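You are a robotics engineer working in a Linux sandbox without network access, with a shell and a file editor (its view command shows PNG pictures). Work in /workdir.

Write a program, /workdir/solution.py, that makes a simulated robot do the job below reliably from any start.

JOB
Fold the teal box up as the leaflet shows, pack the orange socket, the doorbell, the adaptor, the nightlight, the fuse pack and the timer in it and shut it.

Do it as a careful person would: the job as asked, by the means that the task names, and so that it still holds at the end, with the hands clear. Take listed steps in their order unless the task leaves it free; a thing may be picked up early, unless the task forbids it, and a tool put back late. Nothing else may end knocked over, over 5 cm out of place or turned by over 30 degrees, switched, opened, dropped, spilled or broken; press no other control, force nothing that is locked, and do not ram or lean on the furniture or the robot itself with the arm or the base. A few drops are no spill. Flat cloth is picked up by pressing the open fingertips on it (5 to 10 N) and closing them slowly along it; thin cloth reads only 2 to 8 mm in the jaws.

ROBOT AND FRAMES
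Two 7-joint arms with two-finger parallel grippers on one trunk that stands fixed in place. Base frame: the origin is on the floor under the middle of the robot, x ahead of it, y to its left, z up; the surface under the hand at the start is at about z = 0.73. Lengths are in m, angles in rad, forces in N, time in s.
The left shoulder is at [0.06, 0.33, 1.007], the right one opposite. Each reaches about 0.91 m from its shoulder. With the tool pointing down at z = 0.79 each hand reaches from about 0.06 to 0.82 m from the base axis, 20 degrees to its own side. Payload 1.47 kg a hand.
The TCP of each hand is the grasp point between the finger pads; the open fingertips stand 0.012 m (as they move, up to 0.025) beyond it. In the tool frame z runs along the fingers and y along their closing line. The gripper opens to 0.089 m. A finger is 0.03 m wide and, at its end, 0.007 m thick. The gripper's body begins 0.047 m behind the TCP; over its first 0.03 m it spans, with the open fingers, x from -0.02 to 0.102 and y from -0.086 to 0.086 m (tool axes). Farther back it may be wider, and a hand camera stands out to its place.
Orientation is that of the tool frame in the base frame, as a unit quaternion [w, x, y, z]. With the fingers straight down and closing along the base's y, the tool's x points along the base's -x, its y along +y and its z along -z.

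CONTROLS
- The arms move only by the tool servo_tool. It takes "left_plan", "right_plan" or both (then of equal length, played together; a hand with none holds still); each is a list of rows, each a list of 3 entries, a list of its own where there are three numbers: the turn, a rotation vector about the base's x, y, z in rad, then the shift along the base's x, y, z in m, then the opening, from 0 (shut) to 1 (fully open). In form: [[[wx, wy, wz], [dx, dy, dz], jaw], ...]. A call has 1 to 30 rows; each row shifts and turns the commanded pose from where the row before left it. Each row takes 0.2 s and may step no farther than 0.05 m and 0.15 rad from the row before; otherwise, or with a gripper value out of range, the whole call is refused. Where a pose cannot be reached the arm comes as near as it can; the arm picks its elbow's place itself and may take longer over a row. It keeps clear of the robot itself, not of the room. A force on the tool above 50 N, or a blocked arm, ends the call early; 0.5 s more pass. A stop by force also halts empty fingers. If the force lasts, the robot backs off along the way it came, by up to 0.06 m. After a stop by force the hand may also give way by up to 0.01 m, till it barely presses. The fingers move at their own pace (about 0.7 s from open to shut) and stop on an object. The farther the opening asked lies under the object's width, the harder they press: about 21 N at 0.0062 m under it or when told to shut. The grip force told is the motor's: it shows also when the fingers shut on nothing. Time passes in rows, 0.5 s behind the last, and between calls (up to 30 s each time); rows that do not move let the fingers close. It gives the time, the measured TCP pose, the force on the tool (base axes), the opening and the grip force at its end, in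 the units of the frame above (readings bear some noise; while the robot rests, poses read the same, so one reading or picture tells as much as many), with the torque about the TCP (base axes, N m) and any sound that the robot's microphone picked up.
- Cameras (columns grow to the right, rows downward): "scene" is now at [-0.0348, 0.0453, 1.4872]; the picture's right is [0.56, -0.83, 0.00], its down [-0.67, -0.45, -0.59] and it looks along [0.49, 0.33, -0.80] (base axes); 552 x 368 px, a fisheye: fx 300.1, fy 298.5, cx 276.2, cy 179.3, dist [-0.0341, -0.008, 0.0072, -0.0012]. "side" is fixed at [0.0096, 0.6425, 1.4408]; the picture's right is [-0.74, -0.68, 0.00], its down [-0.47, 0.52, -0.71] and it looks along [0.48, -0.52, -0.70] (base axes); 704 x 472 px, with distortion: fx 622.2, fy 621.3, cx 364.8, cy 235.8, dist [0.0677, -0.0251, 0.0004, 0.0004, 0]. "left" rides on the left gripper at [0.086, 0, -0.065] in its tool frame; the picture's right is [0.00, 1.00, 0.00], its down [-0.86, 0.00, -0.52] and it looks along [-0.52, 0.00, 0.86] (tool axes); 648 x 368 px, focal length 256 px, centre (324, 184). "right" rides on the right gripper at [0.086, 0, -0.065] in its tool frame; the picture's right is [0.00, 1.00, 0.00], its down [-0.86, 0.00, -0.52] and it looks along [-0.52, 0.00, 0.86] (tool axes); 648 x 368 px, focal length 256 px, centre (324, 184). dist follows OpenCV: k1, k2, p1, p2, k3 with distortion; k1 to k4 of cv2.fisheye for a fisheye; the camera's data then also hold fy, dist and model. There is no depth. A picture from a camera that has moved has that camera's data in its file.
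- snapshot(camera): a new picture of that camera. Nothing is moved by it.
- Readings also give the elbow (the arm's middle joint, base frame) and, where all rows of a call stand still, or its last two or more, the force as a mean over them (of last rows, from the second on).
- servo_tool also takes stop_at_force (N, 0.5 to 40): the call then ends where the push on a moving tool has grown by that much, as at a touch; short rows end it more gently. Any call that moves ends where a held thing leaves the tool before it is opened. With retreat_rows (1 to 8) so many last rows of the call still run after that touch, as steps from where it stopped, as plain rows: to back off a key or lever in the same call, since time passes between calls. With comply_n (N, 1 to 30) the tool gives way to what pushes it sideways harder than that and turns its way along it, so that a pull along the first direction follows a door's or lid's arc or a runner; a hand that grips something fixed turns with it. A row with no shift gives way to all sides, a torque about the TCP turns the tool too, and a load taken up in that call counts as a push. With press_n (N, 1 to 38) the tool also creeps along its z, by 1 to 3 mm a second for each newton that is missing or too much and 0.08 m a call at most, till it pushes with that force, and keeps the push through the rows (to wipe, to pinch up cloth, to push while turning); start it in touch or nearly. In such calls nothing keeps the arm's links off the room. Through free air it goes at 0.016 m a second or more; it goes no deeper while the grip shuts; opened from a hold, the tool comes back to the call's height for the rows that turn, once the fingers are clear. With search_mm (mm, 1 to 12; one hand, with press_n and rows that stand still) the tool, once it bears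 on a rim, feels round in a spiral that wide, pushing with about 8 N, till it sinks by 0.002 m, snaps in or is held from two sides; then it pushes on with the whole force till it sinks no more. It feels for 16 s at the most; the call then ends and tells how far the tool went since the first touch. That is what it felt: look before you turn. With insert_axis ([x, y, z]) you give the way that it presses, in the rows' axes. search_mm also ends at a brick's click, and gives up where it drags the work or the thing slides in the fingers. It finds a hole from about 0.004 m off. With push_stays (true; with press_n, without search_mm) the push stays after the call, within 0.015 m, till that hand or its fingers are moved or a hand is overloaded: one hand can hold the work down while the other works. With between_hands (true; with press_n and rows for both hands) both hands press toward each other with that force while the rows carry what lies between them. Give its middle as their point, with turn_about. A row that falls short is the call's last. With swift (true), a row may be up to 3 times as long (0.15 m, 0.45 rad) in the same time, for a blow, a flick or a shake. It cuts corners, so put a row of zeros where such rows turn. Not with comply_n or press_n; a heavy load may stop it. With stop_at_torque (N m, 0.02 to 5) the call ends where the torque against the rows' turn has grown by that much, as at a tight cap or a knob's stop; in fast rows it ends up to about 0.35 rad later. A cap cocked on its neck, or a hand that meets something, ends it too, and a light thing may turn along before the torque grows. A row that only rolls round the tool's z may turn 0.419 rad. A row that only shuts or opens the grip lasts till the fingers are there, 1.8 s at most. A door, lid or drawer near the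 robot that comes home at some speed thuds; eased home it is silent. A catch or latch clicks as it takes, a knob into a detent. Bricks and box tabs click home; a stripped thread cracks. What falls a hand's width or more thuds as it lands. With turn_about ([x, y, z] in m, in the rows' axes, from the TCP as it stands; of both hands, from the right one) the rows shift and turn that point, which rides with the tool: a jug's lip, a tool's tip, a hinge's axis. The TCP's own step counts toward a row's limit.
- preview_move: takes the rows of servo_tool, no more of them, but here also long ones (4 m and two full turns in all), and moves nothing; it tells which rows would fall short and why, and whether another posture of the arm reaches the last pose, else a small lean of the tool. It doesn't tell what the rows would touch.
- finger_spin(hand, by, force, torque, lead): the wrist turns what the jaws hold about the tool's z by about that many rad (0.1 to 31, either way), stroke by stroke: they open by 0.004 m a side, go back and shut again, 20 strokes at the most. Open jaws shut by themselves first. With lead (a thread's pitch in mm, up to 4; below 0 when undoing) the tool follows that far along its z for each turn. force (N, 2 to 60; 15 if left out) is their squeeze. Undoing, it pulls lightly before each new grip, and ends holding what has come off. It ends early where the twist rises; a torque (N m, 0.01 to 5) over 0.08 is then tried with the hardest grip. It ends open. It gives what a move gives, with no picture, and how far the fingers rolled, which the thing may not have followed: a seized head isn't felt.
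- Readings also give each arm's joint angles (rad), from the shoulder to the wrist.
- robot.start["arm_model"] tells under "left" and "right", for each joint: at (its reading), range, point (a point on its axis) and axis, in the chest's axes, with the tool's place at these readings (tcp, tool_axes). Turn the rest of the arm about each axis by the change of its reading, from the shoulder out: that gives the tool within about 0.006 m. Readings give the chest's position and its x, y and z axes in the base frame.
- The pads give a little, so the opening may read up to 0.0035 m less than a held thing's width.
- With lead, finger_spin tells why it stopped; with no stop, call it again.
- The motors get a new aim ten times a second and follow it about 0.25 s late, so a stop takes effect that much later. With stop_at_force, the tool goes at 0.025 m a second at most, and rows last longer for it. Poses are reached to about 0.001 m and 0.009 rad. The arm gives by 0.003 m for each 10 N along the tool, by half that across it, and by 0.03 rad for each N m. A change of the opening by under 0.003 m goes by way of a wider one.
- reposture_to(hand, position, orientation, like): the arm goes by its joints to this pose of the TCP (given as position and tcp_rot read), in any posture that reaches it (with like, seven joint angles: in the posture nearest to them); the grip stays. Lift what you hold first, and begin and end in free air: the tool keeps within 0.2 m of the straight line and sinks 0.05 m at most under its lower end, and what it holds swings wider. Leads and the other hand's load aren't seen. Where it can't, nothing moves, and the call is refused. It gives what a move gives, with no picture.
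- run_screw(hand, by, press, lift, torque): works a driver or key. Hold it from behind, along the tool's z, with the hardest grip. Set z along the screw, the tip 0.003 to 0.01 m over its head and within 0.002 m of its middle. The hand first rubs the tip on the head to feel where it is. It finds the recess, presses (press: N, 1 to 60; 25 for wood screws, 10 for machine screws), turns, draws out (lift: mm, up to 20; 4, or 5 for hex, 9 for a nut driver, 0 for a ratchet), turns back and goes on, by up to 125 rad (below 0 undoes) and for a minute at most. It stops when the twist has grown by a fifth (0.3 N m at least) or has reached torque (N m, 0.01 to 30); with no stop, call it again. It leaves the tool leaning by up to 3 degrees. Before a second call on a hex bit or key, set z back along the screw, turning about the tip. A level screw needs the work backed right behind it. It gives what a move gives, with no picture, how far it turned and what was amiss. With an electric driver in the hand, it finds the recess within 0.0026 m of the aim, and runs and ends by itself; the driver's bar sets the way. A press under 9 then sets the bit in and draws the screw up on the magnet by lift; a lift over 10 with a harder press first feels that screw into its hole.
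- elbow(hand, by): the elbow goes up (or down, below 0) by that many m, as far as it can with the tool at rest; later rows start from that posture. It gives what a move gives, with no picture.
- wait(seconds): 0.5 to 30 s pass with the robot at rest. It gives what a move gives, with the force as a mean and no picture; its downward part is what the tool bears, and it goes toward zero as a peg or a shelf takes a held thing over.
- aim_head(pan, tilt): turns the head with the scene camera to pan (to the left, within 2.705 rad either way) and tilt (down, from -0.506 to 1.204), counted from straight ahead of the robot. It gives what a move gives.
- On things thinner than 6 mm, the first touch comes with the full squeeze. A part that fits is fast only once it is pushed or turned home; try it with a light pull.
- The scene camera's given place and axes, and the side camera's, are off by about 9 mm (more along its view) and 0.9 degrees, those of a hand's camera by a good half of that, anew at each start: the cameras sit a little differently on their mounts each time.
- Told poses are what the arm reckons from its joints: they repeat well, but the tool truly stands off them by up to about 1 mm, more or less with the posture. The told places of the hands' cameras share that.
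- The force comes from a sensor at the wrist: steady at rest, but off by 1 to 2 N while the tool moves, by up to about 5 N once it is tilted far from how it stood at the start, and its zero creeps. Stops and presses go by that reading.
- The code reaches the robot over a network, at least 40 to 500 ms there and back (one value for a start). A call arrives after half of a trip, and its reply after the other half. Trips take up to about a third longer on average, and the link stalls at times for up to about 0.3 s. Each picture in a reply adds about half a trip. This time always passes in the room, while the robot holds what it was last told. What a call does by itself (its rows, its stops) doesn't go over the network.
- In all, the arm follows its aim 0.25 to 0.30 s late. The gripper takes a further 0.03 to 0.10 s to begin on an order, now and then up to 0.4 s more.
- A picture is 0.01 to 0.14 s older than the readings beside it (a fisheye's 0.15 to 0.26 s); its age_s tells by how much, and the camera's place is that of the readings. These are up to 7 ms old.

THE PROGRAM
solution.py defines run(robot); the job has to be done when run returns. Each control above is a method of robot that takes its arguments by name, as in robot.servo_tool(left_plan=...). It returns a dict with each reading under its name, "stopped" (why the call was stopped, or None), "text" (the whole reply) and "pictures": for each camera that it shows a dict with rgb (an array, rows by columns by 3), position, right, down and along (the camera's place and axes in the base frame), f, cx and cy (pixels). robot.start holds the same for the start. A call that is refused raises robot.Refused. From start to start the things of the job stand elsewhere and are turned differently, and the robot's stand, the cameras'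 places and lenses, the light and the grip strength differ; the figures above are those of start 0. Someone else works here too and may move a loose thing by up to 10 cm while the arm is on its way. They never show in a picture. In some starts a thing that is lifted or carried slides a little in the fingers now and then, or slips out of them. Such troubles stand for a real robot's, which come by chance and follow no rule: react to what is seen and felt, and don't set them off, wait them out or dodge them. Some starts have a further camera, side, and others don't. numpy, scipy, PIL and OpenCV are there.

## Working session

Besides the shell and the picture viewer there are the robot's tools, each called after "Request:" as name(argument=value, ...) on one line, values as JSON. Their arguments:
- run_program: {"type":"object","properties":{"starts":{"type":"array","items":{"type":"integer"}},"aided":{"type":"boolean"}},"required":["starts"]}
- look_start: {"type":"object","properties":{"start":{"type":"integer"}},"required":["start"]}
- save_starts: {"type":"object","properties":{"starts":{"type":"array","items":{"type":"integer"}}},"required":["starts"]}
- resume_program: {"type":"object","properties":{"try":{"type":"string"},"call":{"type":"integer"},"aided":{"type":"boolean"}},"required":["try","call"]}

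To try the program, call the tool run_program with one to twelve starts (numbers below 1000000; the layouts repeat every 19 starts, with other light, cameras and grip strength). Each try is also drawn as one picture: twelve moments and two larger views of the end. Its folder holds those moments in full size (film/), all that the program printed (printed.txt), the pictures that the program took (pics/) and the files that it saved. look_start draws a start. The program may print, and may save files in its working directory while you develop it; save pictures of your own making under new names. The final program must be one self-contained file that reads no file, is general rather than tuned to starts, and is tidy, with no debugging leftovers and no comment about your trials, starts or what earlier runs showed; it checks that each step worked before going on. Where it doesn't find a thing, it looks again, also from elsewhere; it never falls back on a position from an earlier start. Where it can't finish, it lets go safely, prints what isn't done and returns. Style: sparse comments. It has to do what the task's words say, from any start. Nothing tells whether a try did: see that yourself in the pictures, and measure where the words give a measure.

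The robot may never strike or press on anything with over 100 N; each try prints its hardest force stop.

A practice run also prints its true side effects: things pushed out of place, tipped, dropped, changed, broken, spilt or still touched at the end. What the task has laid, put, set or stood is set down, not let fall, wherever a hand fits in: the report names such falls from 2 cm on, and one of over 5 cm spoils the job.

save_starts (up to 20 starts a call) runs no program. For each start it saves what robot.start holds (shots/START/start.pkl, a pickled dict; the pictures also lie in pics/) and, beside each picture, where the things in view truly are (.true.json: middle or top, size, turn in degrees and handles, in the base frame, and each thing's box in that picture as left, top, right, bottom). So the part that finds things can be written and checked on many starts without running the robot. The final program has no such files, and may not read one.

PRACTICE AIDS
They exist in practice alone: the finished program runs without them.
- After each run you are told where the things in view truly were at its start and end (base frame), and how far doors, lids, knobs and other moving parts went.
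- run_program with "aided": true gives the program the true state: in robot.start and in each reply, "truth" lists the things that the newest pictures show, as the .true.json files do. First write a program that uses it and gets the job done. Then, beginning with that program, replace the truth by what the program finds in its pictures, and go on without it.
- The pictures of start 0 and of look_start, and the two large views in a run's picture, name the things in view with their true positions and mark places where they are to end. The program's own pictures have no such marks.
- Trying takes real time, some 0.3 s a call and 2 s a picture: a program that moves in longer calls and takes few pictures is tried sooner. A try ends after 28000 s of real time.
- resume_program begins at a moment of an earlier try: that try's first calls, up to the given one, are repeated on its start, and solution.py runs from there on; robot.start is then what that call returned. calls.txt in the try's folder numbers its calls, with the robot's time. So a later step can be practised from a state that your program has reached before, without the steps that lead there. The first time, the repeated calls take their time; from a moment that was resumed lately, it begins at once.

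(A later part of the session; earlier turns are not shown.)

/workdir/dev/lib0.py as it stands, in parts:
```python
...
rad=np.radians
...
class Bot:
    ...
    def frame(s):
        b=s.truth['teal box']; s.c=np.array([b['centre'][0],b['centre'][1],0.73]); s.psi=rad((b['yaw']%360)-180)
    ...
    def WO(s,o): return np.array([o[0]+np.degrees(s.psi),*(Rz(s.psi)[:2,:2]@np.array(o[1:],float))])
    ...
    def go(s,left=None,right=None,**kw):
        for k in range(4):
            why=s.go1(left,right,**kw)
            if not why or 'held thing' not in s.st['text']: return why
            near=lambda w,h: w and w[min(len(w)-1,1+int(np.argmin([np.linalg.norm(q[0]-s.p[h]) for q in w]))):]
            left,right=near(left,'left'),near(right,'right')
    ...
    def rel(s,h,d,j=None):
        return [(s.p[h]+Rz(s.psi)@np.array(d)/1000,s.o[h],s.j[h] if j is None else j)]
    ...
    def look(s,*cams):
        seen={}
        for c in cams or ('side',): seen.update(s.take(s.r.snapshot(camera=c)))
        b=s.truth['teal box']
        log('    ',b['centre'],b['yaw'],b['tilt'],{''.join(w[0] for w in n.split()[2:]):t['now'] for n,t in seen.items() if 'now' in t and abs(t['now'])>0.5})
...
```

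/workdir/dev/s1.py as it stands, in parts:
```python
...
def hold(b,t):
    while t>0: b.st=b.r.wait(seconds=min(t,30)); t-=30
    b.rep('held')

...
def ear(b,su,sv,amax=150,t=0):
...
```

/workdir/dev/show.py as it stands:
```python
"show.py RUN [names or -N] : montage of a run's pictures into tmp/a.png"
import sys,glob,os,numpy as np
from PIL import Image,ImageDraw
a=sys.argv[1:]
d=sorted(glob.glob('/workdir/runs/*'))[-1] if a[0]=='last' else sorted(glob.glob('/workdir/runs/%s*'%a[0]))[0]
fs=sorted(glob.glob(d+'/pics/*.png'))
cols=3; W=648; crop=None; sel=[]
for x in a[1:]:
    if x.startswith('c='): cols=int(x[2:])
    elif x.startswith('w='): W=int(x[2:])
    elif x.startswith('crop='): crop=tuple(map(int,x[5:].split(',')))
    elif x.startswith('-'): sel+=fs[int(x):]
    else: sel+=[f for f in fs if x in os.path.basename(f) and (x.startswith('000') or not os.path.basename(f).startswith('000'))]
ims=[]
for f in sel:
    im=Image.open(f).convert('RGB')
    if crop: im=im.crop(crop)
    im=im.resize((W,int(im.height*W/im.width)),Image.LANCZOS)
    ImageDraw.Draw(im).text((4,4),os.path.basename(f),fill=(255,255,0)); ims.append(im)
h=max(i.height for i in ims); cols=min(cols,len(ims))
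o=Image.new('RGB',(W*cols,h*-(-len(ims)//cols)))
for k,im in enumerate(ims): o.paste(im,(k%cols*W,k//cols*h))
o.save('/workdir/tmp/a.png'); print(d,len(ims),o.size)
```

View /workdir/start0/pics/000_scene.png

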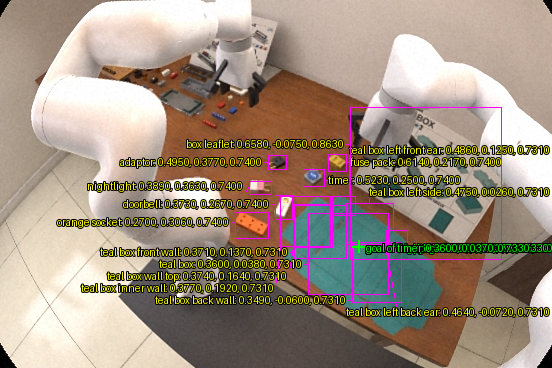

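```bash
cd /workdir && dev/L 250; cat runs/022_start9/calls.txt | tail -30; ls runs/022_start9 runs/022_start9/pics; python3 dev/show.py last -2 c=2 w=700
```

```text
 [0.419, -0.035, 0.732] -174.0 0 {'wt': 90.1, 'iw': 10.2, 'ls': 89.7, 'fw': 90.5, 'lbe': 78.0, 'lfe': 90.0, 'rfe': 94.4}
[257.5] 215 |l tcp [0.8 60.1 57.3] err [0.8 -0.9 1.3] F [1.8 -0.4 6.1] gap 38.7 g1
[259.2] 240 |l tcp [-1.4 63.4 31.8] err [-1.4 -1.6 0.3] F [0.3 -1.5 3.4] gap 32.4 g1
 [0.42, -0.034, 0.732] -174.0 0 {'iw': 56.7, 'fw': 88.6, 'wt': 97.2, 'ls': 90.0, 'lbe': 78.0, 'rfe': 89.5, 'lfe': 89.5, 'rs': 90.1}
[261.6] shut |l tcp [-1.1 65.9 31.7] err [-1.1 0.4 -1.2] F [-0.3 -0.5 2.1] gap 23.1 g17
 [0.42, -0.033, 0.732] -174.0 0 {'iw': 75.5, 'fw': 88.7, 'wt': 87.7, 'ls': 90.0, 'lbe': 78.0, 'rfe': 89.5, 'lfe': 89.5, 'rs': 89.2}
[264.0] 19 |l tcp [-1.4 67.4 32.1] err [-1.4 0.9 -1.9] F [-1. 0.3 0.6] gap 17.7 g18
 [0.42, -0.034, 0.732] -174.0 0 {'iw': 93.6, 'fw': 88.9, 'wt': 76.1, 'ls': 90.2, 'lbe': 78.0, 'rfe': 89.5, 'lfe': 89.6, 'rs': 88.4}
[265.7] 17 |l tcp [-1.7 68.6 32.7] err [-1.7 1.1 -2.3] F [-0.7 1.1 -0.7] gap 15.3 g14
 [0.42, -0.034, 0.733] -174.0 0 {'iw': 100.4, 'fw': 89.2, 'wt': 72.2, 'ls': 90.2, 'lbe': 78.0, 'rfe': 89.6, 'lfe': 89.6, 'rs': 88.4}
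[267.9] 15 |l tcp [-1.4 69.8 33.5] err [-1.4 1.3 -2.4] F [-1. 2.4 -1.6] gap 9.3 g19
 [0.421, -0.035, 0.734] -174.0 1 {'iw': 109.6, 'fw': 90.0, 'wt': 70.5, 'ls': 90.8, 'lbe': 78.0, 'rfe': 89.6, 'lfe': 89.6, 'rs': 88.4}
[269.6] 13 |l tcp [-1.2 70.5 34.3] err [-1.2 1. -2.6] F [-1.2 2.2 -2.6] gap 9.3 g19
 [0.421, -0.035, 0.734] -174.0 1 {'iw': 109.6, 'fw': 90.0, 'wt': 70.5, 'ls': 90.8, 'lbe': 78.0, 'rfe': 89.6, 'lfe': 89.6, 'rs': 88.4}
[271.3] 11 |l tcp [-1. 71.6 34.4] err [-1. 1.1 -2.5] F [-1.5 1.5 -2.8] gap 9.3 g21
 [0.421, -0.034, 0.734] -174.0 1 {'iw': 109.6, 'fw': 90.0, 'wt': 70.5, 'ls': 90.8, 'lbe': 78.0, 'rfe': 89.6, 'lfe': 89.6, 'rs': 88.4}
[273.3] open |l tcp [-1.1 71.7 35.3] err [-1.1 1.2 -1.6] F [-0.1 0.4 -0. ] gap 40.5 |r tcp [92.1 -31.5 46.6] err [0.1 -0. 0.4] F [0.3 -0. 0.2] gap 39.9
[274.8] |l tcp [-1.4 71.8 134.6] err [-1.4 1.3 -2.3] F [0. 0.1 0.2] gap 40.5 |r tcp [92.6 -32.3 146. ] err [0.6 -0.8 -0.2] F [-0.3 -0.3 -0.1] gap 39.9
 [0.421, -0.034, 0.731] -174.0 0 {'wt': 74.1, 'iw': 104.7, 'fw': 89.7, 'rfe': 89.6, 'ls': 90.6, 'lfe': 89.6, 'lbe': 78.0, 'rs': 88.5}
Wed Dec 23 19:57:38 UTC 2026
76 246.1 s servo_tool
77 246.2 s snapshot
78 249.4 s servo_tool
79 249.5 s snapshot
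80 251.5 s servo_tool
81 251.6 s snapshot
82 254.2 s servo_tool
83 254.3 s snapshot
84 255.6 s servo_tool
85 255.8 s snapshot
86 256.0 s snapshot
87 257.5 s servo_tool
88 259.2 s servo_tool
89 259.3 s snapshot
90 261.6 s servo_tool
91 261.8 s snapshot
92 264.0 s servo_tool
93 264.1 s snapshot
94 265.7 s servo_tool
95 265.8 s snapshot
96 267.9 s servo_tool
97 268.0 s snapshot
98 269.6 s servo_tool
99 269.7 s snapshot
100 271.3 s servo_tool
101 271.4 s snapshot
102 273.3 s servo_tool
103 274.8 s servo_tool
104 274.9 s snapshot
105 275.1 s snapshot
runs/022_start9:
calls.txt
film
film.png
log.txt
pics
printed.txt
solution.py

runs/022_start9/pics:
108_left.json
108_left.png
109_side.json
109_side.png
112_left.json
112_left.png
114_left.json
114_left.png
116_left.json
116_left.png
118_left.json
118_left.png
120_left.json
120_left.png
123_left.json
123_left.png
125_left.json
125_left.png
128_side.json
128_side.png
129_left.json
129_left.png
/workdir/runs/022_start9 2 (1400, 469)
```

View /workdir/tmp/a.png

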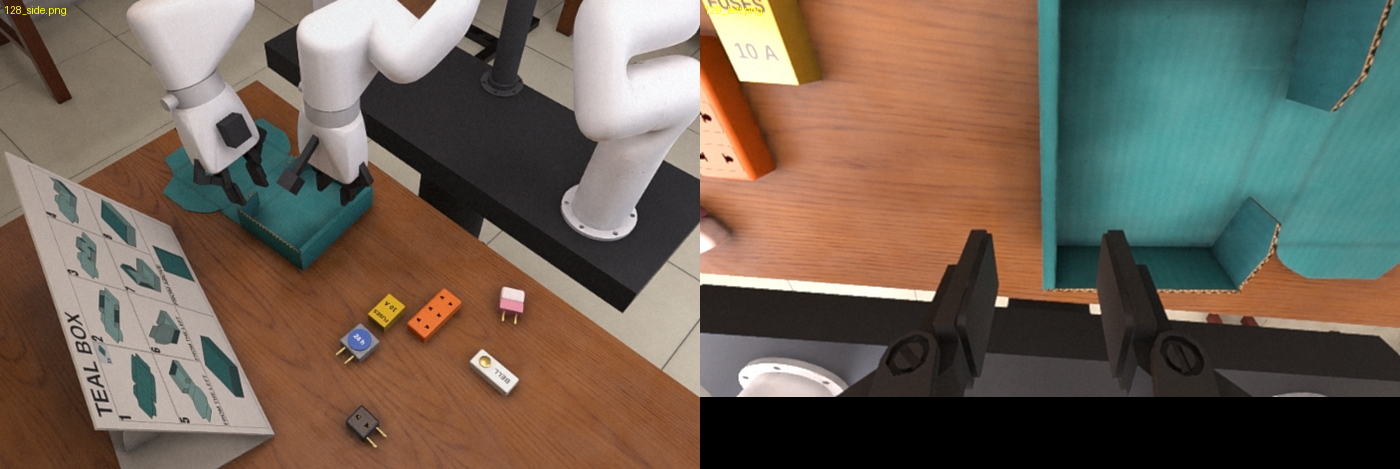

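```bash
cd /workdir && cat runs/022_start9/printed.txt | tail -60; python3 - <<'E'
import json
t=json.load(open('shots/9/pics/'+[f for f in __import__('os').listdir('shots/9/pics') if f.endswith('scene.true.json')][0]))
print(json.dumps(t)[:6000])
E
```

```text
{"time_s": 0.0, "things": [{"name": "teal box", "centre": [0.422, -0.035, 0.731], "size": [0.183, 0.148, 0.003], "yaw": -175.0, "tilt": 0, "foot_top_z": [0.73, 0.733], "box": [311, 192, 367, 257]}, {"name": "orange socket", "centre": [0.419, 0.262, 0.74], "size": [0.09, 0.037, 0.021], "yaw": -180.0, "tilt": 0, "foot_top_z": [0.73, 0.751], "box": [231, 185, 252, 215]}, {"name": "teal box inside", "top": [0.422, -0.037, 0.733], "size": [0.156, 0.111], "yaw": -175.0}, {"name": "doorbell", "centre": [0.429, 0.384, 0.74], "size": [0.068, 0.03, 0.02], "yaw": -91.0, "tilt": 0, "foot_top_z": [0.73, 0.75], "box": [194, 181, 218, 195]}, {"name": "adaptor", "centre": [0.618, 0.311, 0.74], "size": [0.034, 0.054, 0.02], "yaw": -179.0, "tilt": 0, "foot_top_z": [0.73, 0.75], "box": [240, 142, 258, 155]}, {"name": "nightlight", "centre": [0.321, 0.336, 0.74], "size": [0.036, 0.06, 0.02], "yaw": 120.0, "tilt": 0, "foot_top_z": [0.73, 0.75], "box": [199, 212, 214, 231]}, {"name": "fuse pack", "centre": [0.469, 0.206, 0.74], "size": [0.034, 0.05, 0.02], "yaw": -88.0, "tilt": 0, "foot_top_z": [0.73, 0.75], "box": [256, 181, 272, 199]}, {"name": "timer", "centre": [0.543, 0.212, 0.74], "size": [0.044, 0.062, 0.021], "yaw": 88.0, "tilt": 0, "foot_top_z": [0.73, 0.751], "box": [260, 163, 278, 182]}, {"name": "teal box left side", "centre": [0.538, -0.025, 0.731], "moves": "turns", "axis": [0.09, -1.0, 0.0], "pivot": [0.513, -0.027, 0.731], "now": 0.0, "shut_open": [90.0, 0.0], "box": [320, 181, 366, 200]}, {"name": "teal box front wall",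 "centre": [0.413, 0.063, 0.731], "moves": "turns", "axis": [1.0, 0.09, 0.0], "pivot": [0.416, 0.039, 0.731], "now": -0.0, "shut_open": [90.0, 0.0], "box": [293, 190, 319, 249]}, {"name": "teal box back wall", "centre": [0.431, -0.133, 0.731], "moves": "turns", "axis": [-1.0, -0.09, 0.0], "pivot": [0.429, -0.109, 0.731], "now": -0.0, "shut_open": [90.0, 0.0], "box": [363, 200, 383, 258]}, {"name": "teal box left front ear", "centre": [0.529, 0.075, 0.731], "handles": [[0.517, 0.097, 0.731]], "moves": "turns", "axis": [1.0, 0.09, 0.0], "pivot": [0.532, 0.046, 0.731], "now": -0.0, "shut_open": [90.0, 0.0], "box": [300, 179, 321, 193]}, {"name": "teal box left back ear", "centre": [0.546, -0.122, 0.731], "handles": [[0.539, -0.144, 0.731]], "moves": "turns", "axis": [-1.0, -0.09, 0.0], "pivot": [0.545, -0.095, 0.731], "now": 0.0, "shut_open": [90.0, 0.0], "box": [365, 188, 382, 202]}, {"name": "teal box wall top", "centre": [0.411, 0.091, 0.731], "moves": "turns", "axis": [1.0, 0.09, 0.0], "pivot": [0.411, 0.088, 0.731], "now": -0.0, "shut_open": [90.0, 0.0], "box": [291, 191, 303, 245]}, {"name": "teal box inner wall", "centre": [0.408, 0.118, 0.731], "handles": [[0.407, 0.135, 0.731]], "moves": "turns", "axis": [1.0, 0.09, 0.0], "pivot": [0.411, 0.094, 0.731], "now": -0.0, "shut_open": [90.0, 0.0], "box": [274, 190, 300, 244]}, {"name": "teal box right side", "centre": [0.306, -0.045, 0.731], "moves": "turns", "axis": [-0.09, 1.0, 0.0], "pivot": [0.331, -0.043, 0.731], "now": 0.0, "shut_open": [90.0, 0.0], "box": [310, 246, 364, 274]}]}
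```

```bash
cd /workdir && cat > dev/e1.py <<'E'
def run(robot):
    b=Bot(robot); b.look('side'); b.frame(); P=b.pose; U=0; tipc=(0,0,25); h='left'
    b.go(left=[(*P((0,71.5,70),(0,0,0),tipc),0)],rest=3,tag='over')
    b.go(left=[(*P((0,71.5,57),(0,0,0),tipc),0)],tag='over')
    b.go(left=b.rel(h,(0,0,-12)),stop_at_force=3,tag='touch')
    b.look('left')
    for k in range(6):
        b.go(left=b.rel(h,(0,0,-1.2)),rest=2,tag='down')
        b.look('left')
    b.go(left=b.rel(h,(0,0,40)),tag='up')
    b.look('left')
    print(b.st['text'])
E
cat dev/lib0.py dev/s1.py dev/e1.py > solution.py
```

```text
(no output)
```

Request:
resume_program(try="022_start9", call=105, aided=true)

```text
start 9: the program ran to its end; ended at 290 s after 19 calls; force stops 0; side effects: none; picture: runs/023_start9/film.png
truly, at the start (base frame, m): teal box middle [0.422, -0.035, 0.731], turned -175.0 degrees; orange socket middle [0.419, 0.262, 0.74], turned -180.0 degrees; teal box inside top [0.422, -0.037, 0.733], turned -175.0 degrees; doorbell middle [0.429, 0.384, 0.74], turned -91.0 degrees; adaptor middle [0.618, 0.311, 0.74], turned -179.0 degrees; nightlight middle [0.321, 0.336, 0.74], turned 120.0 degrees; fuse pack middle [0.469, 0.206, 0.74], turned -88.0 degrees; timer middle [0.543, 0.212, 0.74], turned 88.0 degrees; teal box left side middle [0.538, -0.025, 0.731], turned to 0.0 degrees (shut 90.0, open 0.0); teal box front wall middle [0.413, 0.063, 0.731], turned to -0.0 degrees (shut 90.0, open 0.0); teal box back wall middle [0.431, -0.133, 0.731], turned to -0.0 degrees (shut 90.0, open 0.0); teal box left front ear middle [0.529, 0.075, 0.731], turned to -0.0 degrees (shut 90.0, open 0.0); teal box left back ear middle [0.546, -0.122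, 0.731], turned to 0.0 degrees (shut 90.0, open 0.0); teal box wall top middle [0.411, 0.091, 0.731], turned to -0.0 degrees (shut 90.0, open 0.0); teal box inner wall middle [0.408, 0.118, 0.731], turned to -0.0 degrees (shut 90.0, open 0.0); teal box right side middle [0.306, -0.045, 0.731], turned to 0.0 degrees (shut 90.0, open 0.0)
truly, at the end (base frame, m): teal box middle [0.422, -0.034, 0.731], turned -174.0 degrees; orange socket middle [0.419, 0.262, 0.74], turned -180.0 degrees; teal box inside top [0.422, -0.036, 0.733], turned -174.0 degrees; doorbell middle [0.429, 0.384, 0.74], turned -91.0 degrees; adaptor middle [0.618, 0.311, 0.74], turned -179.0 degrees; nightlight middle [0.321, 0.336, 0.74], turned 120.0 degrees; fuse pack middle [0.469, 0.206, 0.74], turned -88.0 degrees; timer middle [0.543, 0.212, 0.74], turned 88.0 degrees; teal box wall top middle [0.414, 0.037, 0.781], turned to 81.7 degrees (shut 90.0, open 0.0); teal box inner wall middle [0.415, 0.033, 0.757], turned to 97.4 degrees (shut 90.0, open 0.0); teal box front wall middle [0.414, 0.04, 0.756], turned to 89.5 degrees (shut 90.0, open 0.0); teal box left front ear middle [0.477, 0.043, 0.757], turned to 89.6 degrees (shut 90.0, open 0.0); teal box left side middle [0.513, -0.025, 0.756], turned to 88.8 degrees (shut 90.0, open 0.0); teal box left back ear middle [0.494, -0.103, 0.757], turned to 78.0 degrees (shut 90.0, open 0.0); teal box right side middle [0.33, -0.043, 0.756], turned to 88.8 degrees (shut 90.0, open 0.0); teal box right back ear middle [0.364, -0.117, 0.757], turned to 76.7 degrees (shut 90.0, open 0.0)
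truly, parts that move: teal box left side turns from 90 (shut) to 0 (open) degrees: 0 at the start, 0 to 90.8 on the way, 88.8 at the end; teal box front wall turns from 90 (shut) to 0 (open) degrees: -0 at the start, -0 to 90.5 on the way, 89.5 at the end; teal box back wall turns from 90 (shut) to 0 (open) degrees: -0 at the start, -0 to -0 on the way, -0 at the end; teal box left front ear turns from 90 (shut) to 0 (open) degrees: -0 at the start, -0 to 90.7 on the way, 89.6 at the end; teal box left back ear turns from 90 (shut) to 0 (open) degrees: 0 at the start, 0 to 78 on the way, 78 at the end; teal box wall top turns from 90 (shut) to 0 (open) degrees: -0 at the start, -0 to 97.3 on the way, 81.7 at the end; teal box inner wall turns from 90 (shut) to 0 (open) degrees: -0 at the start, -0 to 109.6 on the way, 97.4 at the end; teal box right side turns from 90 (shut) to 0 (open) degrees: 0 at the start, 0 to 90.1 on the way, 88.8 at the end
time_s: 289.5
left_position: [0.4143, 0.0369, 0.84]
left_tcp_rot: [0.001, 0.999, 0.052, -0.002]
left_ft_force: [0.0, 0.2, 0.1]
left_torque: [-0.04, 0.0, 0.0]
left_finger_gap: 0.0
left_gripper_force: 15.3
left_joint angles: [-1.206, -0.543, 1.829, 2.21, 0.693, 0.909, 0.295]
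left_elbow: [0.049, 0.1599, 1.2511]
right_position: [0.5145, -0.0571, 0.8759]
right_tcp_rot: [-0.129, 0.73, -0.656, -0.141]
right_ft_force: [0.0, -0.1, -0.5]
right_torque: [0.02, -0.01, -0.02]
right_finger_gap: 0.0399
right_gripper_force: 0.1
right_joint angles: [1.089, 0.316, -0.714, 2.046, 0.771, 0.887, 1.365]
right_elbow: [0.1502, -0.2319, 1.2731]
left joints allow a turn about the tool's z of: [3.665, -2.967]
chest position: [-0.0, 0.0001, 1.0071]
chest axes: [[1.0, 0.0, 0.0], [0.0, 1.0, 0.0], [0.0, 0.0, 1.0]]
head pan, tilt: [0.272, 0.955]
```

```bash
cd /workdir && dev/L 250
```

```text
 [0.421, -0.034, 0.731] -174.0 0 {'wt': 74.1, 'iw': 104.7, 'fw': 89.7, 'rfe': 89.6, 'ls': 90.6, 'lfe': 89.6, 'lbe': 78.0, 'rs': 88.5}
[276.9] over |l tcp [0.1 71.6 95.2] err [0.1 0.1 0.2] F [0.1 -0.2 -0.3] gap 0.0 g15
[278.0] over |l tcp [0.4 71.4 82.5] err [0.4 -0.1 0.5] F [0. 0.2 0.3] gap 0.0 g15
[279.2] touch |l tcp [0.1 71.1 77.4] err [0. 0. 0.] F [0. 0.2 0. ] gap 0.0 g15 || heard: click, click || touch
 [0.421, -0.034, 0.731] -174.0 0 {'wt': 81.5, 'iw': 97.5, 'fw': 89.5, 'rfe': 89.6, 'lfe': 89.6, 'ls': 88.8, 'rs': 88.8, 'lbe': 78.0}
[280.7] down |l tcp [0.3 71.2 77.1] err [0.2 0.1 0.9] F [-0.2 0.3 1.3] gap 0.0 g15
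 [0.421, -0.034, 0.731] -174.0 0 {'wt': 81.5, 'iw': 97.5, 'fw': 89.5, 'rfe': 89.6, 'lfe': 89.6, 'ls': 88.8, 'rs': 88.8, 'lbe': 78.0}
[282.2] down |l tcp [0.4 71.1 76.9] err [0.3 0.1 1.9] F [-1.5 1. 4.9] gap 0.0 g15
 [0.421, -0.034, 0.731] -174.0 0 {'wt': 81.5, 'iw': 97.5, 'fw': 89.5, 'rfe': 89.6, 'lfe': 89.6, 'ls': 88.8, 'rs': 88.8, 'lbe': 78.0}
[283.6] down |l tcp [0.5 71. 76.8] err [0.4 -0. 3. ] F [-2.6 1.6 7.7] gap 0.0 g15
 [0.421, -0.034, 0.731] -174.0 0 {'wt': 81.5, 'iw': 97.5, 'fw': 89.6, 'rfe': 89.6, 'lfe': 89.6, 'ls': 88.8, 'rs': 88.8, 'lbe': 78.0}
[285.1] down |l tcp [0.6 70.7 76.7] err [0.5 -0.4 4.1] F [-3.4 1.8 10.1] gap 0.0 g15
 [0.421, -0.034, 0.731] -174.0 0 {'wt': 81.6, 'iw': 97.5, 'fw': 90.0, 'rfe': 90.1, 'lfe': 90.1, 'ls': 88.8, 'rs': 88.8, 'lbe': 78.0}
[286.6] down |l tcp [0.3 70.1 76.6] err [0.2 -0.9 5.2] F [-4.2 1.8 12.6] gap 0.0 g15
 [0.422, -0.034, 0.731] -174.0 0 {'wt': 81.6, 'iw': 97.5, 'fw': 90.5, 'rfe': 90.7, 'lfe': 90.7, 'ls': 88.8, 'rs': 88.8, 'lbe': 78.0}
[288.3] down |l tcp [0.4 70.1 76.6] err [0.3 -0.9 6.4] F [-4.8 2. 14.9] gap 0.0 g15
 [0.422, -0.034, 0.731] -174.0 0 {'wt': 81.6, 'iw': 97.5, 'fw': 90.5, 'rfe': 90.8, 'lfe': 90.7, 'ls': 88.8, 'rs': 88.8, 'lbe': 78.0}
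[289.5] up |l tcp [0.7 71.2 110. ] err [0.6 0.1 -0.2] F [0. 0.2 0.1] gap 0.0 g15
 [0.422, -0.034, 0.731] -174.0 0 {'wt': 81.7, 'iw': 97.4, 'fw': 89.5, 'rfe': 89.6, 'lfe': 89.6, 'ls': 88.8, 'lbe': 78.0, 'rs': 88.8}
right_elbow: [0.1502, -0.2319, 1.2731]
left joints allow a turn about the tool's z of: [3.665, -2.967]
chest position: [-0.0, 0.0001, 1.0071]
chest axes: [[1.0, 0.0, 0.0], [0.0, 1.0, 0.0], [0.0, 0.0, 1.0]]
head pan, tilt: [0.272, 0.955]
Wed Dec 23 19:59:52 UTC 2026
```

```bash
cd /workdir
tail -3 runs/023_start9/calls.txt
cat >> dev/s1.py <<'E'

def back1(b,tilt=8):
    P=b.pose; tipc=(0,0,25)
    def holder(t,j=0,z=16):
        d=np.array([71.5-76,z]); c,s=np.cos(rad(t)),np.sin(rad(t))
        return (*P((0,76+d[0]*c+d[1]*s,-d[0]*s+d[1]*c),(0,0,t),tipc),j)
    K=(0,-13,11); C=(0,-7,25); o=(0,0,-45)
    def at(t):
        d=np.array([-np.cos(rad(t)),np.sin(rad(t))]); n=np.array([-np.sin(rad(t)),-np.cos(rad(t))])
        k=np.array([-74,1.5])+212*d+1.5*n; c=np.array([-74,1.5])+np.interp(t,[60,90],[195,165])*d+1.5*n
        w=np.interp(t,[45,70],[0,1])
        return ((1-w)*P((0,*k),o,K)[0]+w*P((0,*c),o,C)[0],b.WO(o),0)
    b.go(left=[holder(0,0.4,80)],right=[(*P((0,-200,150),(0,0,0),tipc),0),(*P((0,-325,80),o,K),0)],tag='over')
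    b.go(left=[holder(0,0.4)],right=[(*P((0,-325,28),o,K),0)],step=0.02)
    b.go(left=[holder(0)],rest=2,tag='pinch')
    b.go(left=[holder(t) for t in (2,4,6,tilt)],tag='tilt')
    b.look('right','side')
    b.go(right=[at(7)],step=0.012,tag='in')
    b.look('right')
    b.go(left=[holder(t) for t in (6,4,2,0)],right=[at(t) for t in range(10,41,5)],tag='40')
    b.look('right','side')
    b.go(right=[at(t) for t in range(45,91,5)],tag='90')
    b.look('right','side')
    b.go(right=[at(t) for t in (95,100,105)],tag='105')
    b.look('right','side')
    hold(b,30)
    b.go(right=[at(t) for t in range(100,29,-10)],tag='back')
    b.look('right','side')
E
cat > dev/e1.py <<'E'
def run(robot):
    b=Bot(robot); b.look('side'); b.frame(); P=b.pose; U=0; tipc=(0,0,25); h='left'
    back1(b)
E
cat dev/lib0.py dev/s1.py dev/e1.py > solution.py
```

```text
122 288.4 s snapshot
123 289.5 s servo_tool
124 289.7 s snapshot
```

Request:
resume_program(try="023_start9", call=124, aided=true)

```text
start 9: the program ran to its end; ended at 344 s after 22 calls; force stops 0; side effects: pk box front is still touched; pk box inner is still touched; pk box flap is still touched; picture: runs/024_start9/film.png
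truly, at the start (base frame, m): teal box middle [0.422, -0.035, 0.731], turned -175.0 degrees; orange socket middle [0.419, 0.262, 0.74], turned -180.0 degrees; teal box inside top [0.422, -0.037, 0.733], turned -175.0 degrees; doorbell middle [0.429, 0.384, 0.74], turned -91.0 degrees; adaptor middle [0.618, 0.311, 0.74], turned -179.0 degrees; nightlight middle [0.321, 0.336, 0.74], turned 120.0 degrees; fuse pack middle [0.469, 0.206, 0.74], turned -88.0 degrees; timer middle [0.543, 0.212, 0.74], turned 88.0 degrees; teal box left side middle [0.538, -0.025, 0.731], turned to 0.0 degrees (shut 90.0, open 0.0); teal box front wall middle [0.413, 0.063, 0.731], turned to -0.0 degrees (shut 90.0, open 0.0); teal box back wall middle [0.431, -0.133, 0.731], turned to -0.0 degrees (shut 90.0, open 0.0); teal box left front ear middle [0.529, 0.075, 0.731], turned to -0.0 degrees (shut 90.0, open 0.0); teal box left back ear middle [0.546, -0.122, 0.731], turned to 0.0 degrees (shut 90.0, open 0.0); teal box wall top middle [0.411, 0.091, 0.731], turned to -0.0 degrees (shut 90.0, open 0.0); teal box inner wall middle [0.408, 0.118, 0.731], turned to -0.0 degrees (shut 90.0, open 0.0); teal box right side middle [0.306, -0.045, 0.731], turned to 0.0 degrees (shut 90.0, open 0.0)
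truly, at the end (base frame, m): teal box middle [0.422, -0.029, 0.732], turned -174.0 degrees; orange socket middle [0.419, 0.262, 0.74], turned -180.0 degrees; teal box inside top [0.423, -0.03, 0.733], turned -174.0 degrees; doorbell middle [0.429, 0.384, 0.74], turned -91.0 degrees; adaptor middle [0.618, 0.311, 0.74], turned -179.0 degrees; nightlight middle [0.321, 0.336, 0.74], turned 120.0 degrees; fuse pack middle [0.469, 0.206, 0.74], turned -88.0 degrees; timer middle [0.543, 0.212, 0.74], turned 88.0 degrees; teal box wall top middle [0.414, 0.042, 0.781], turned to 82.5 degrees (shut 90.0, open 0.0); teal box inner wall middle [0.415, 0.039, 0.757], turned to 98.0 degrees (shut 90.0, open 0.0); teal box front wall middle [0.414, 0.045, 0.756], turned to 90.1 degrees (shut 90.0, open 0.0); teal box lid flap middle [0.451, -0.28, 0.822], turned to -0.5 degrees (shut 90.0, open 0.0); teal box right front ear middle [0.352, 0.035, 0.757], turned to 89.7 degrees (shut 90.0, open 0.0); teal box left front ear middle [0.477, 0.049, 0.757], turned to 89.7 degrees (shut 90.0, open 0.0); teal box right side middle [0.331, -0.039, 0.756], turned to 88.9 degrees (shut 90.0, open 0.0); teal box left side middle [0.514, -0.018, 0.756], turned to 88.9 degrees (shut 90.0, open 0.0)
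truly, parts that move: teal box left side turns from 90 (shut) to 0 (open) degrees: 0 at the start, 0 to 90.6 on the way, 88.9 at the end; teal box front wall turns from 90 (shut) to 0 (open) degrees: -0 at the start, -0 to 90.5 on the way, 90.1 at the end; teal box back wall turns from 90 (shut) to 0 (open) degrees: -0 at the start, -0 to -0 on the way, 0 at the end; teal box left front ear turns from 90 (shut) to 0 (open) degrees: -0 at the start, -0 to 90.7 on the way, 89.7 at the end; teal box left back ear turns from 90 (shut) to 0 (open) degrees: 0 at the start, 0 to 78 on the way, 78 at the end; teal box wall top turns from 90 (shut) to 0 (open) degrees: -0 at the start, -0 to 82.5 on the way, 82.5 at the end; teal box inner wall turns from 90 (shut) to 0 (open) degrees: -0 at the start, -0 to 104.7 on the way, 98 at the end; teal box right side turns from 90 (shut) to 0 (open) degrees: 0 at the start, 0 to 88.9 on the way, 88.9 at the end
```

```bash
cd /workdir && dev/L 250 | head -40; python3 dev/show.py last side c=3 w=600
```

```text
 [0.422, -0.034, 0.731] -174.0 0 {'wt': 81.7, 'iw': 97.4, 'fw': 89.5, 'lfe': 89.6, 'ls': 88.8, 'lbe': 78.0, 'rs': 88.8, 'rbe': 76.7}
[294.9] over |l tcp [-0.3 71.1 105.7] err [-0.3 -0.4 0.7] F [-0.1 0.2 0.5] gap 36.0 |r tcp [0.4 -342.8 78.2] err [0.4 -0.8 -0.4] F [-0.5 0.2 -0.2] gap 0.0
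[296.6] |l tcp [-0.2 71.7 41.4] err [-0.2 0.2 0.4] F [-0. -0.1 -0.2] gap 36.0 |r tcp [0.2 -342.3 26.8] err [0.2 -0.3 0.2] F [-0.3 -0.4 -0.7] gap 0.0
[298.3] pinch |l tcp [-0.3 71.7 41.5] err [-0.3 0.2 0.5] F [-0.1 0.1 -0.1] gap 9.6 g21
[300.0] tilt |l tcp [-1. 77.4 42.1] err [-1. 0.2 0.9] F [0.1 0.1 -0.1] gap 9.6 g21
 [0.421, -0.032, 0.742] -174.0 8 {'wt': 82.5, 'iw': 98.0, 'fw': 89.6, 'rfe': 89.6, 'rs': 88.8, 'ls': 88.8}
[302.1] in |r tcp [0.5 -301.9 25.1] err [0.5 -0.3 0.7] F [-0.4 -0.1 -0.4] gap 0.0 g17
 [0.421, -0.032, 0.742] -174.0 8 {'wt': 82.5, 'iw': 98.0, 'fw': 89.6, 'rfe': 89.6, 'rs': 88.8, 'ls': 88.8}
[304.6] 40 |l tcp [-0. 71.7 42.4] err [-0. 0.2 1.4] F [-0.3 0.3 0.7] gap 9.6 |r tcp [-0.3 -255.2 135.2] err [-0.3 -0.8 -0. ] F [-0.4 -0.5 -1.5] gap 0.0
 [0.422, -0.034, 0.735] -174.0 2 {'wt': 82.5, 'iw': 98.0, 'fw': 90.5, 'lf': 3.1, 'lfe': 90.0, 'l': 26.7, 'rs': 88.9, 'ls': 88.9}
[307.8] 90 |r tcp [0. -99.2 179.4] err [0. -1.1 0.2] F [-0.5 -1.2 -0.2] gap 0.0 g17
 [0.422, -0.033, 0.733] -174.0 1 {'wt': 82.5, 'iw': 98.0, 'fw': 89.9, 'lf': 2.6, 'lfe': 89.6, 'l': 91.6, 'rs': 88.9, 'ls': 88.9}
[309.7] 105 |r tcp [0.6 -56.3 174.9] err [0.6 -0.9 0.9] F [-0.3 -0.6 -0.4] gap 0.0 g17
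 [0.422, -0.033, 0.732] -174.0 1 {'wt': 82.5, 'iw': 98.0, 'fw': 89.9, 'lf': 2.5, 'lfe': 89.6, 'l': 106.9, 'rs': 88.9, 'ls': 88.9}
[340.7] held |l tcp [0. 71.8 41.9] err [0. 0.3 0.9] F [-0.2 0.5 0.1] gap 9.6 |r tcp [0.3 -56.2 174.8] err [0.3 -0.9 0.8] F [-0.4 -0.5 -0.4] gap 0.0
[343.2] back |r tcp [2.6 -284.6 107.7] err [2.6 -9.3 2.9] F [-0. -9.8 6.8] gap 0.0 g17
 [0.422, -0.029, 0.732] -174.0 0 {'wt': 82.5, 'iw': 98.0, 'fw': 90.1, 'rfe': 89.8, 'lfe': 89.7, 'rs': 88.9, 'ls': 88.9}
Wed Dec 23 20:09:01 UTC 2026
/workdir/runs/024_start9 6 (1800, 804)
```

View /workdir/tmp/a.png

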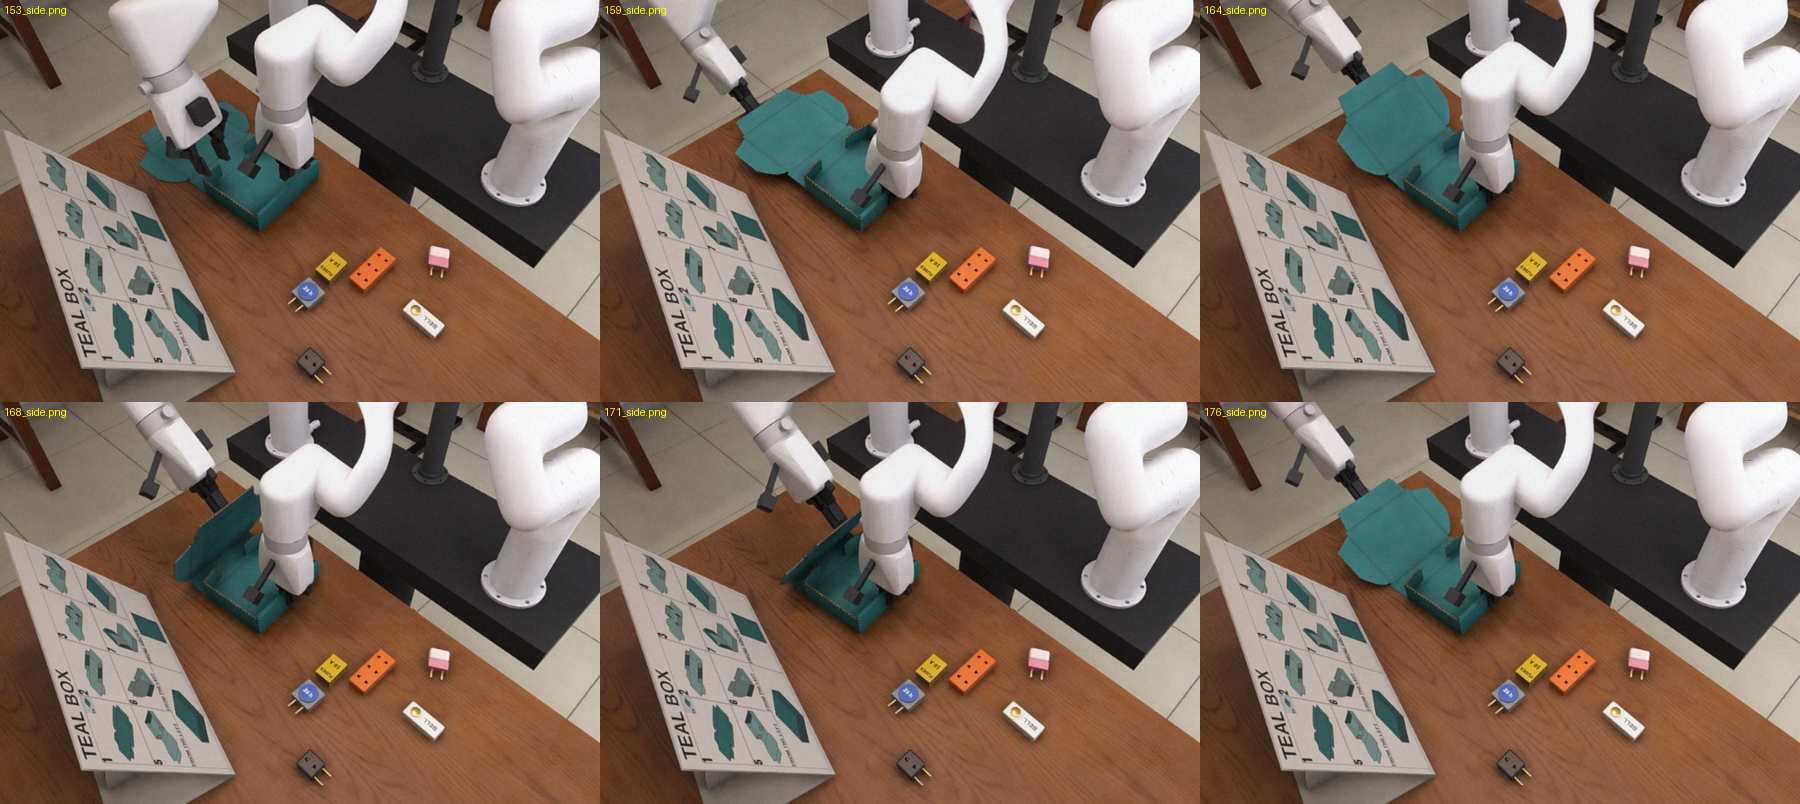

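```bash
cd /workdir
python3 - <<'E'
s=open('dev/s1.py').read()
s=s.replace("""    b.look('side')
    b.go(**{fold:[at(a) for a in np.arange(amax,60,-12)]""","""    b.look('side',fold)
    if t: hold(b,t)
    b.go(**{fold:[at(a) for a in np.arange(amax,60,-12)]""")
s=s.replace("for t in range(100,29,-10)],tag='back')","for t in range(100,39,-10)],tag='back')")
open('dev/s1.py','w').write(s)
E
cat > dev/e1.py <<'E'
def run(robot):
    b=Bot(robot); b.look('side'); b.frame(); P=b.pose; U=0; tipc=(0,0,25); h='left'
    b.go(left=b.rel('left',(0,40,40)),right=b.rel('right',(0,-60,20)))
    b.go(left=[(*P((0,80,150),(-90,0,0),tipc),0)],right=[(*P((90,-110,150),(90,0,0),tipc),0)])
    ear(b,1,-1,160,15); ear(b,-1,-1,165,15)
    b.go(left=[(*P((0,80,150),(-90,0,0),tipc),0)],right=[(*P((0,-150,150),(90,0,0),tipc),0)])
    b.look('side','left','right')
    back1(b)
E
cat dev/lib0.py dev/s1.py dev/e1.py > solution.py
```

```text
(no output)
```

Request:
resume_program(try="023_start9", call=124, aided=true)

```text
start 9: the program ran to its end; ended at 418 s after 50 calls; force stops 0; side effects: pk box front is still touched; pk box inner is still touched; picture: runs/025_start9/film.png
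truly, at the start (base frame, m): teal box middle [0.422, -0.035, 0.731], turned -175.0 degrees; orange socket middle [0.419, 0.262, 0.74], turned -180.0 degrees; teal box inside top [0.422, -0.037, 0.733], turned -175.0 degrees; doorbell middle [0.429, 0.384, 0.74], turned -91.0 degrees; adaptor middle [0.618, 0.311, 0.74], turned -179.0 degrees; nightlight middle [0.321, 0.336, 0.74], turned 120.0 degrees; fuse pack middle [0.469, 0.206, 0.74], turned -88.0 degrees; timer middle [0.543, 0.212, 0.74], turned 88.0 degrees; teal box left side middle [0.538, -0.025, 0.731], turned to 0.0 degrees (shut 90.0, open 0.0); teal box front wall middle [0.413, 0.063, 0.731], turned to -0.0 degrees (shut 90.0, open 0.0); teal box back wall middle [0.431, -0.133, 0.731], turned to -0.0 degrees (shut 90.0, open 0.0); teal box left front ear middle [0.529, 0.075, 0.731], turned to -0.0 degrees (shut 90.0, open 0.0); teal box left back ear middle [0.546, -0.122, 0.731], turned to 0.0 degrees (shut 90.0, open 0.0); teal box wall top middle [0.411, 0.091, 0.731], turned to -0.0 degrees (shut 90.0, open 0.0); teal box inner wall middle [0.408, 0.118, 0.731], turned to -0.0 degrees (shut 90.0, open 0.0); teal box right side middle [0.306, -0.045, 0.731], turned to 0.0 degrees (shut 90.0, open 0.0)
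truly, at the end (base frame, m): teal box middle [0.421, -0.032, 0.732], turned -174.0 degrees; orange socket middle [0.419, 0.262, 0.74], turned -180.0 degrees; teal box inside top [0.421, -0.034, 0.733], turned -174.0 degrees; doorbell middle [0.429, 0.384, 0.74], turned -91.0 degrees; adaptor middle [0.618, 0.311, 0.74], turned -179.0 degrees; nightlight middle [0.321, 0.336, 0.74], turned 120.0 degrees; fuse pack middle [0.469, 0.206, 0.74], turned -88.0 degrees; timer middle [0.543, 0.212, 0.74], turned 88.0 degrees; teal box wall top middle [0.414, 0.038, 0.781], turned to 82.4 degrees (shut 90.0, open 0.0); teal box inner wall middle [0.414, 0.035, 0.757], turned to 98.1 degrees (shut 90.0, open 0.0); teal box front wall middle [0.413, 0.042, 0.756], turned to 89.6 degrees (shut 90.0, open 0.0); teal box lid flap middle [0.443, -0.239, 0.889], turned to 1.2 degrees (shut 90.0, open 0.0); teal box left front ear middle [0.476, 0.045, 0.756], turned to 89.6 degrees (shut 90.0, open 0.0); teal box lid middle [0.437, -0.184, 0.82], turned to 6.8 degrees (shut 90.0, open 0.0); teal box right side middle [0.33, -0.042, 0.756], turned to 89.6 degrees (shut 90.0, open 0.0); teal box left side middle [0.512, -0.023, 0.756], turned to 89.4 degrees (shut 90.0, open 0.0)
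truly, parts that move: teal box left side turns from 90 (shut) to 0 (open) degrees: 0 at the start, 0 to 89.5 on the way, 89.4 at the end; teal box front wall turns from 90 (shut) to 0 (open) degrees: -0 at the start, -0 to 90.5 on the way, 89.6 at the end; teal box back wall turns from 90 (shut) to 0 (open) degrees: -0 at the start, -0.2 to -0 on the way, -0 at the end; teal box left front ear turns from 90 (shut) to 0 (open) degrees: -0 at the start, -0 to 90 on the way, 89.6 at the end; teal box left back ear turns from 90 (shut) to 0 (open) degrees: 0 at the start, 0 to 162.1 on the way, 97.2 at the end; teal box wall top turns from 90 (shut) to 0 (open) degrees: -0 at the start, -0 to 82.4 on the way, 82.4 at the end; teal box inner wall turns from 90 (shut) to 0 (open) degrees: -0 at the start, -0 to 98.1 on the way, 98.1 at the end; teal box right side turns from 90 (shut) to 0 (open) degrees: 0 at the start, 0 to 89.7 on the way, 89.6 at the end
```

```bash
cd /workdir && dev/L 250 | head -70; python3 dev/show.py last side c=4 w=450
```

```text
 [0.422, -0.034, 0.731] -174.0 0 {'wt': 81.7, 'iw': 97.4, 'fw': 89.5, 'lfe': 89.6, 'ls': 88.8, 'lbe': 78.0, 'rs': 88.8, 'rbe': 76.7}
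[291.2] |l tcp [-0.7 111. 150.4] err [-0.6 -0.3 0.6] F [-0.6 0.1 0.4] gap 0.0 |r tcp [89. -92.9 166.1] err [-0.6 -0.1 0.2] F [-0.3 0. -0.2] gap 39.9
[297.3] |l tcp [-0.4 79.7 175.8] err [-0.4 -0.3 0.8] F [0. 0.2 -0.1] gap 0.0 |r tcp [90.1 -110.9 174. ] err [0.1 -0.9 -1. ] F [0.3 -0.2 -0.3] gap 0.0
[299.0] over |l tcp [92.7 52.4 122.5] err [-0.3 -0.1 0.8] F [-0.2 -0.1 0.1] gap 39.9 |r tcp [126.4 -118.7 120.3] err [0.4 -1.2 -1.4] F [0.3 0.5 -0.6] gap 0.0
[300.9] |l tcp [90.9 42.4 46.5] err [-0.6 -0.1 0.8] F [0. 0. 0.5] gap 39.9 |r tcp [125.7 -118.5 47.9] err [-0.3 -1. -1.8] F [-0. -0.2 0. ] gap 0.0
[302.4] pinch |l tcp [90.9 42.2 46.6] err [-0.6 -0.3 0.9] F [0. 0. 0.5] gap 3.3 g18
[307.7] ear |r tcp [68.4 -59.9 48.4] err [-0.4 -0.7 -1.3] F [-0.8 -0.8 -0.4] gap 0.0 g17
 [0.421, -0.034, 0.732] -174.0 0 {'lbe': 162.1, 'lfe': 89.6, 'ls': 89.4, 'wt': 81.7, 'iw': 97.4, 'fw': 89.5, 'rbe': 76.7}
[323.7] held |l tcp [91. 42.4 46.7] err [-0.5 -0.1 1. ] F [0.4 0.1 0.5] gap 3.3 |r tcp [68.5 -60. 48.4] err [-0.3 -0.8 -1.3] F [-1.1 -0.3 -0.6] gap 0.0
[326.8] back |r tcp [59.5 -128.7 120.5] err [-0.5 -1.2 -1.2] F [-0.4 -0.2 -0.6] gap 0.0 g18
[328.2] open |l tcp [90.9 42.3 46.6] err [-0.6 -0.2 0.9] F [0.2 0.1 0.6] gap 39.9 g0
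[329.7] |l tcp [91. 52.8 122.5] err [-0.5 0.3 0.8] F [0.2 -0. 0.3] gap 39.9 g0
 [0.421, -0.034, 0.732] -174.0 0 {'ls': 89.5, 'lbe': 97.3, 'wt': 81.7, 'iw': 97.4, 'fw': 89.5}
[331.8] over |l tcp [-93.8 52.7 122.7] err [-0.8 0.2 1. ] F [0.3 -0.2 0.4] gap 39.9 |r tcp [-126.4 -118.4 120.1] err [-0.4 -0.9 -1.6] F [-0.3 -0.1 -0.7] gap 0.0
[333.6] |l tcp [-91.7 42. 46.3] err [-0.2 -0.5 0.6] F [0.3 0.3 0.4] gap 39.9 |r tcp [-126.2 -118.8 48.2] err [-0.2 -1.3 -1.5] F [-0.5 0.2 -0.6] gap 0.0
[335.1] pinch |l tcp [-91.7 42. 46.4] err [-0.2 -0.5 0.7] F [0.3 0.2 0.4] gap 3.3 g18
[340.6] ear |r tcp [-71.7 -58.2 49. ] err [0.1 -1.7 -0.7] F [1.1 -1.6 -0.3] gap 0.0 g17
 [0.42, -0.033, 0.732] -174.0 0 {'rbe': 164.6, 'rs': 89.6, 'wt': 81.7, 'iw': 97.4, 'fw': 89.5, 'lbe': 97.2}
[356.6] held |l tcp [-92.2 42.7 46.6] err [-0.7 0.2 0.9] F [-1. 1. 0.3] gap 3.3 |r tcp [-71.7 -58.3 48.9] err [0.1 -1.8 -0.8] F [0.8 -1.1 -0.1] gap 0.0
[359.7] back |r tcp [-60.1 -128.5 120.2] err [-0.1 -1. -1.5] F [-0.1 -0.1 -0.3] gap 0.0 g17
[361.2] open |l tcp [-92.2 42.4 46.5] err [-0.7 -0.1 0.8] F [-0.2 -0.2 0.4] gap 39.9 g0
[362.5] |l tcp [-92.3 52.2 122.7] err [-0.8 -0.3 1. ] F [0.3 -0.1 0.1] gap 39.9 g0
 [0.42, -0.033, 0.732] -174.0 0 {'rs': 89.7, 'rbe': 98.8, 'wt': 81.7, 'iw': 97.4, 'fw': 89.5}
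[364.4] |l tcp [-0.2 80.4 175.3] err [-0.2 0.4 0.3] F [-0.5 0.4 0. ] gap 0.0 |r tcp [0.2 -151.3 173.6] err [0.2 -1.3 -1.4] F [0.2 -0.2 -0.3] gap 0.0
 [0.42, -0.033, 0.732] -174.0 0 {'wt': 81.7, 'iw': 97.4, 'fw': 89.5, 'lbe': 97.2, 'rbe': 98.8, 'rs': 89.7}
[369.5] over |l tcp [-0.1 71.8 105.9] err [-0.1 0.3 0.9] F [-0.4 0.1 0.4] gap 36.0 |r tcp [0. -342.2 76.5] err [0. -0.2 -2.1] F [-0.1 -0.2 -0.4] gap 0.0
[371.2] |l tcp [-0.4 72. 41.3] err [-0.4 0.5 0.3] F [-0.1 0.1 0.1] gap 36.0 |r tcp [-0. -341.8 24.6] err [-0. 0.2 -2. ] F [-0.2 -0.1 -0.4] gap 0.0
[372.9] pinch |l tcp [-0.3 72. 42.4] err [-0.3 0.5 1.4] F [-0.2 0.2 0.3] gap 9.6 g21
[374.5] tilt |l tcp [0.1 77.8 42.3] err [0.1 0.6 1.1] F [-0.2 -0.1 0.1] gap 9.6 g21
 [0.42, -0.031, 0.741] -174.0 8 {'wt': 82.4, 'iw': 98.1, 'fw': 89.6, 'rs': 89.7, 'ls': 89.5, 'rbe': 98.7}
[376.6] in |r tcp [-0.5 -302. 23.4] err [-0.5 -0.4 -1. ] F [-0.3 -0.3 -0.3] gap 0.0 g17
 [0.42, -0.031, 0.741] -174.0 8 {'wt': 82.4, 'iw': 98.1, 'fw': 89.6, 'rfe': 89.6, 'rs': 89.7, 'ls': 89.5}
[379.1] 40 |l tcp [-0.5 72.7 42.3] err [-0.5 1.2 1.3] F [-0.1 0.9 0.2] gap 9.6 |r tcp [-0.6 -254.6 133.7] err [-0.6 -0.3 -1.5] F [-0.8 -0.9 -0.8] gap 0.0
 [0.42, -0.032, 0.733] -174.0 1 {'wt': 82.4, 'iw': 98.1, 'fw': 90.5, 'lf': 2.4, 'lfe': 90.0, 'l': 13.1, 'rs': 89.7, 'ls': 89.5}
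[382.4] 90 |r tcp [-0.8 -98.6 177.8] err [-0.8 -0.4 -1.4] F [-0.1 -1. 0. ] gap 0.0 g18
 [0.421, -0.032, 0.732] -174.0 0 {'wt': 82.4, 'iw': 98.1, 'fw': 89.6, 'lf': 1.2, 'l': 10.6, 'rs': 89.7, 'ls': 89.5}
[384.2] 105 |r tcp [-0.3 -55.7 172.8] err [-0.3 -0.3 -1.2] F [0.2 -1.3 0.3] gap 0.0 g17
 [0.421, -0.032, 0.732] -174.0 1 {'wt': 82.4, 'iw': 98.1, 'fw': 90.0, 'lf': 1.2, 'l': 18.3, 'rs': 89.7, 'ls': 89.5}
[415.3] held |l tcp [0.2 72.1 42.1] err [0.2 0.6 1.1] F [-0.7 1.1 0.2] gap 9.6 |r tcp [-0.5 -55.7 172.7] err [-0.5 -0.4 -1.3] F [0.1 -1.1 -0.1] gap 0.0
[417.6] back |r tcp [0.1 -255.3 133.4] err [0.1 -1. -1.8] F [0. 0. -0.4] gap 0.0 g18
 [0.421, -0.032, 0.732] -174.0 0 {'wt': 82.4, 'iw': 98.1, 'fw': 89.6, 'lf': 1.2, 'lfe': 89.6, 'l': 6.8, 'rs': 89.6, 'ls': 89.4}
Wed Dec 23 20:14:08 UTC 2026
/workdir/runs/025_start9 11 (1800, 903)
```

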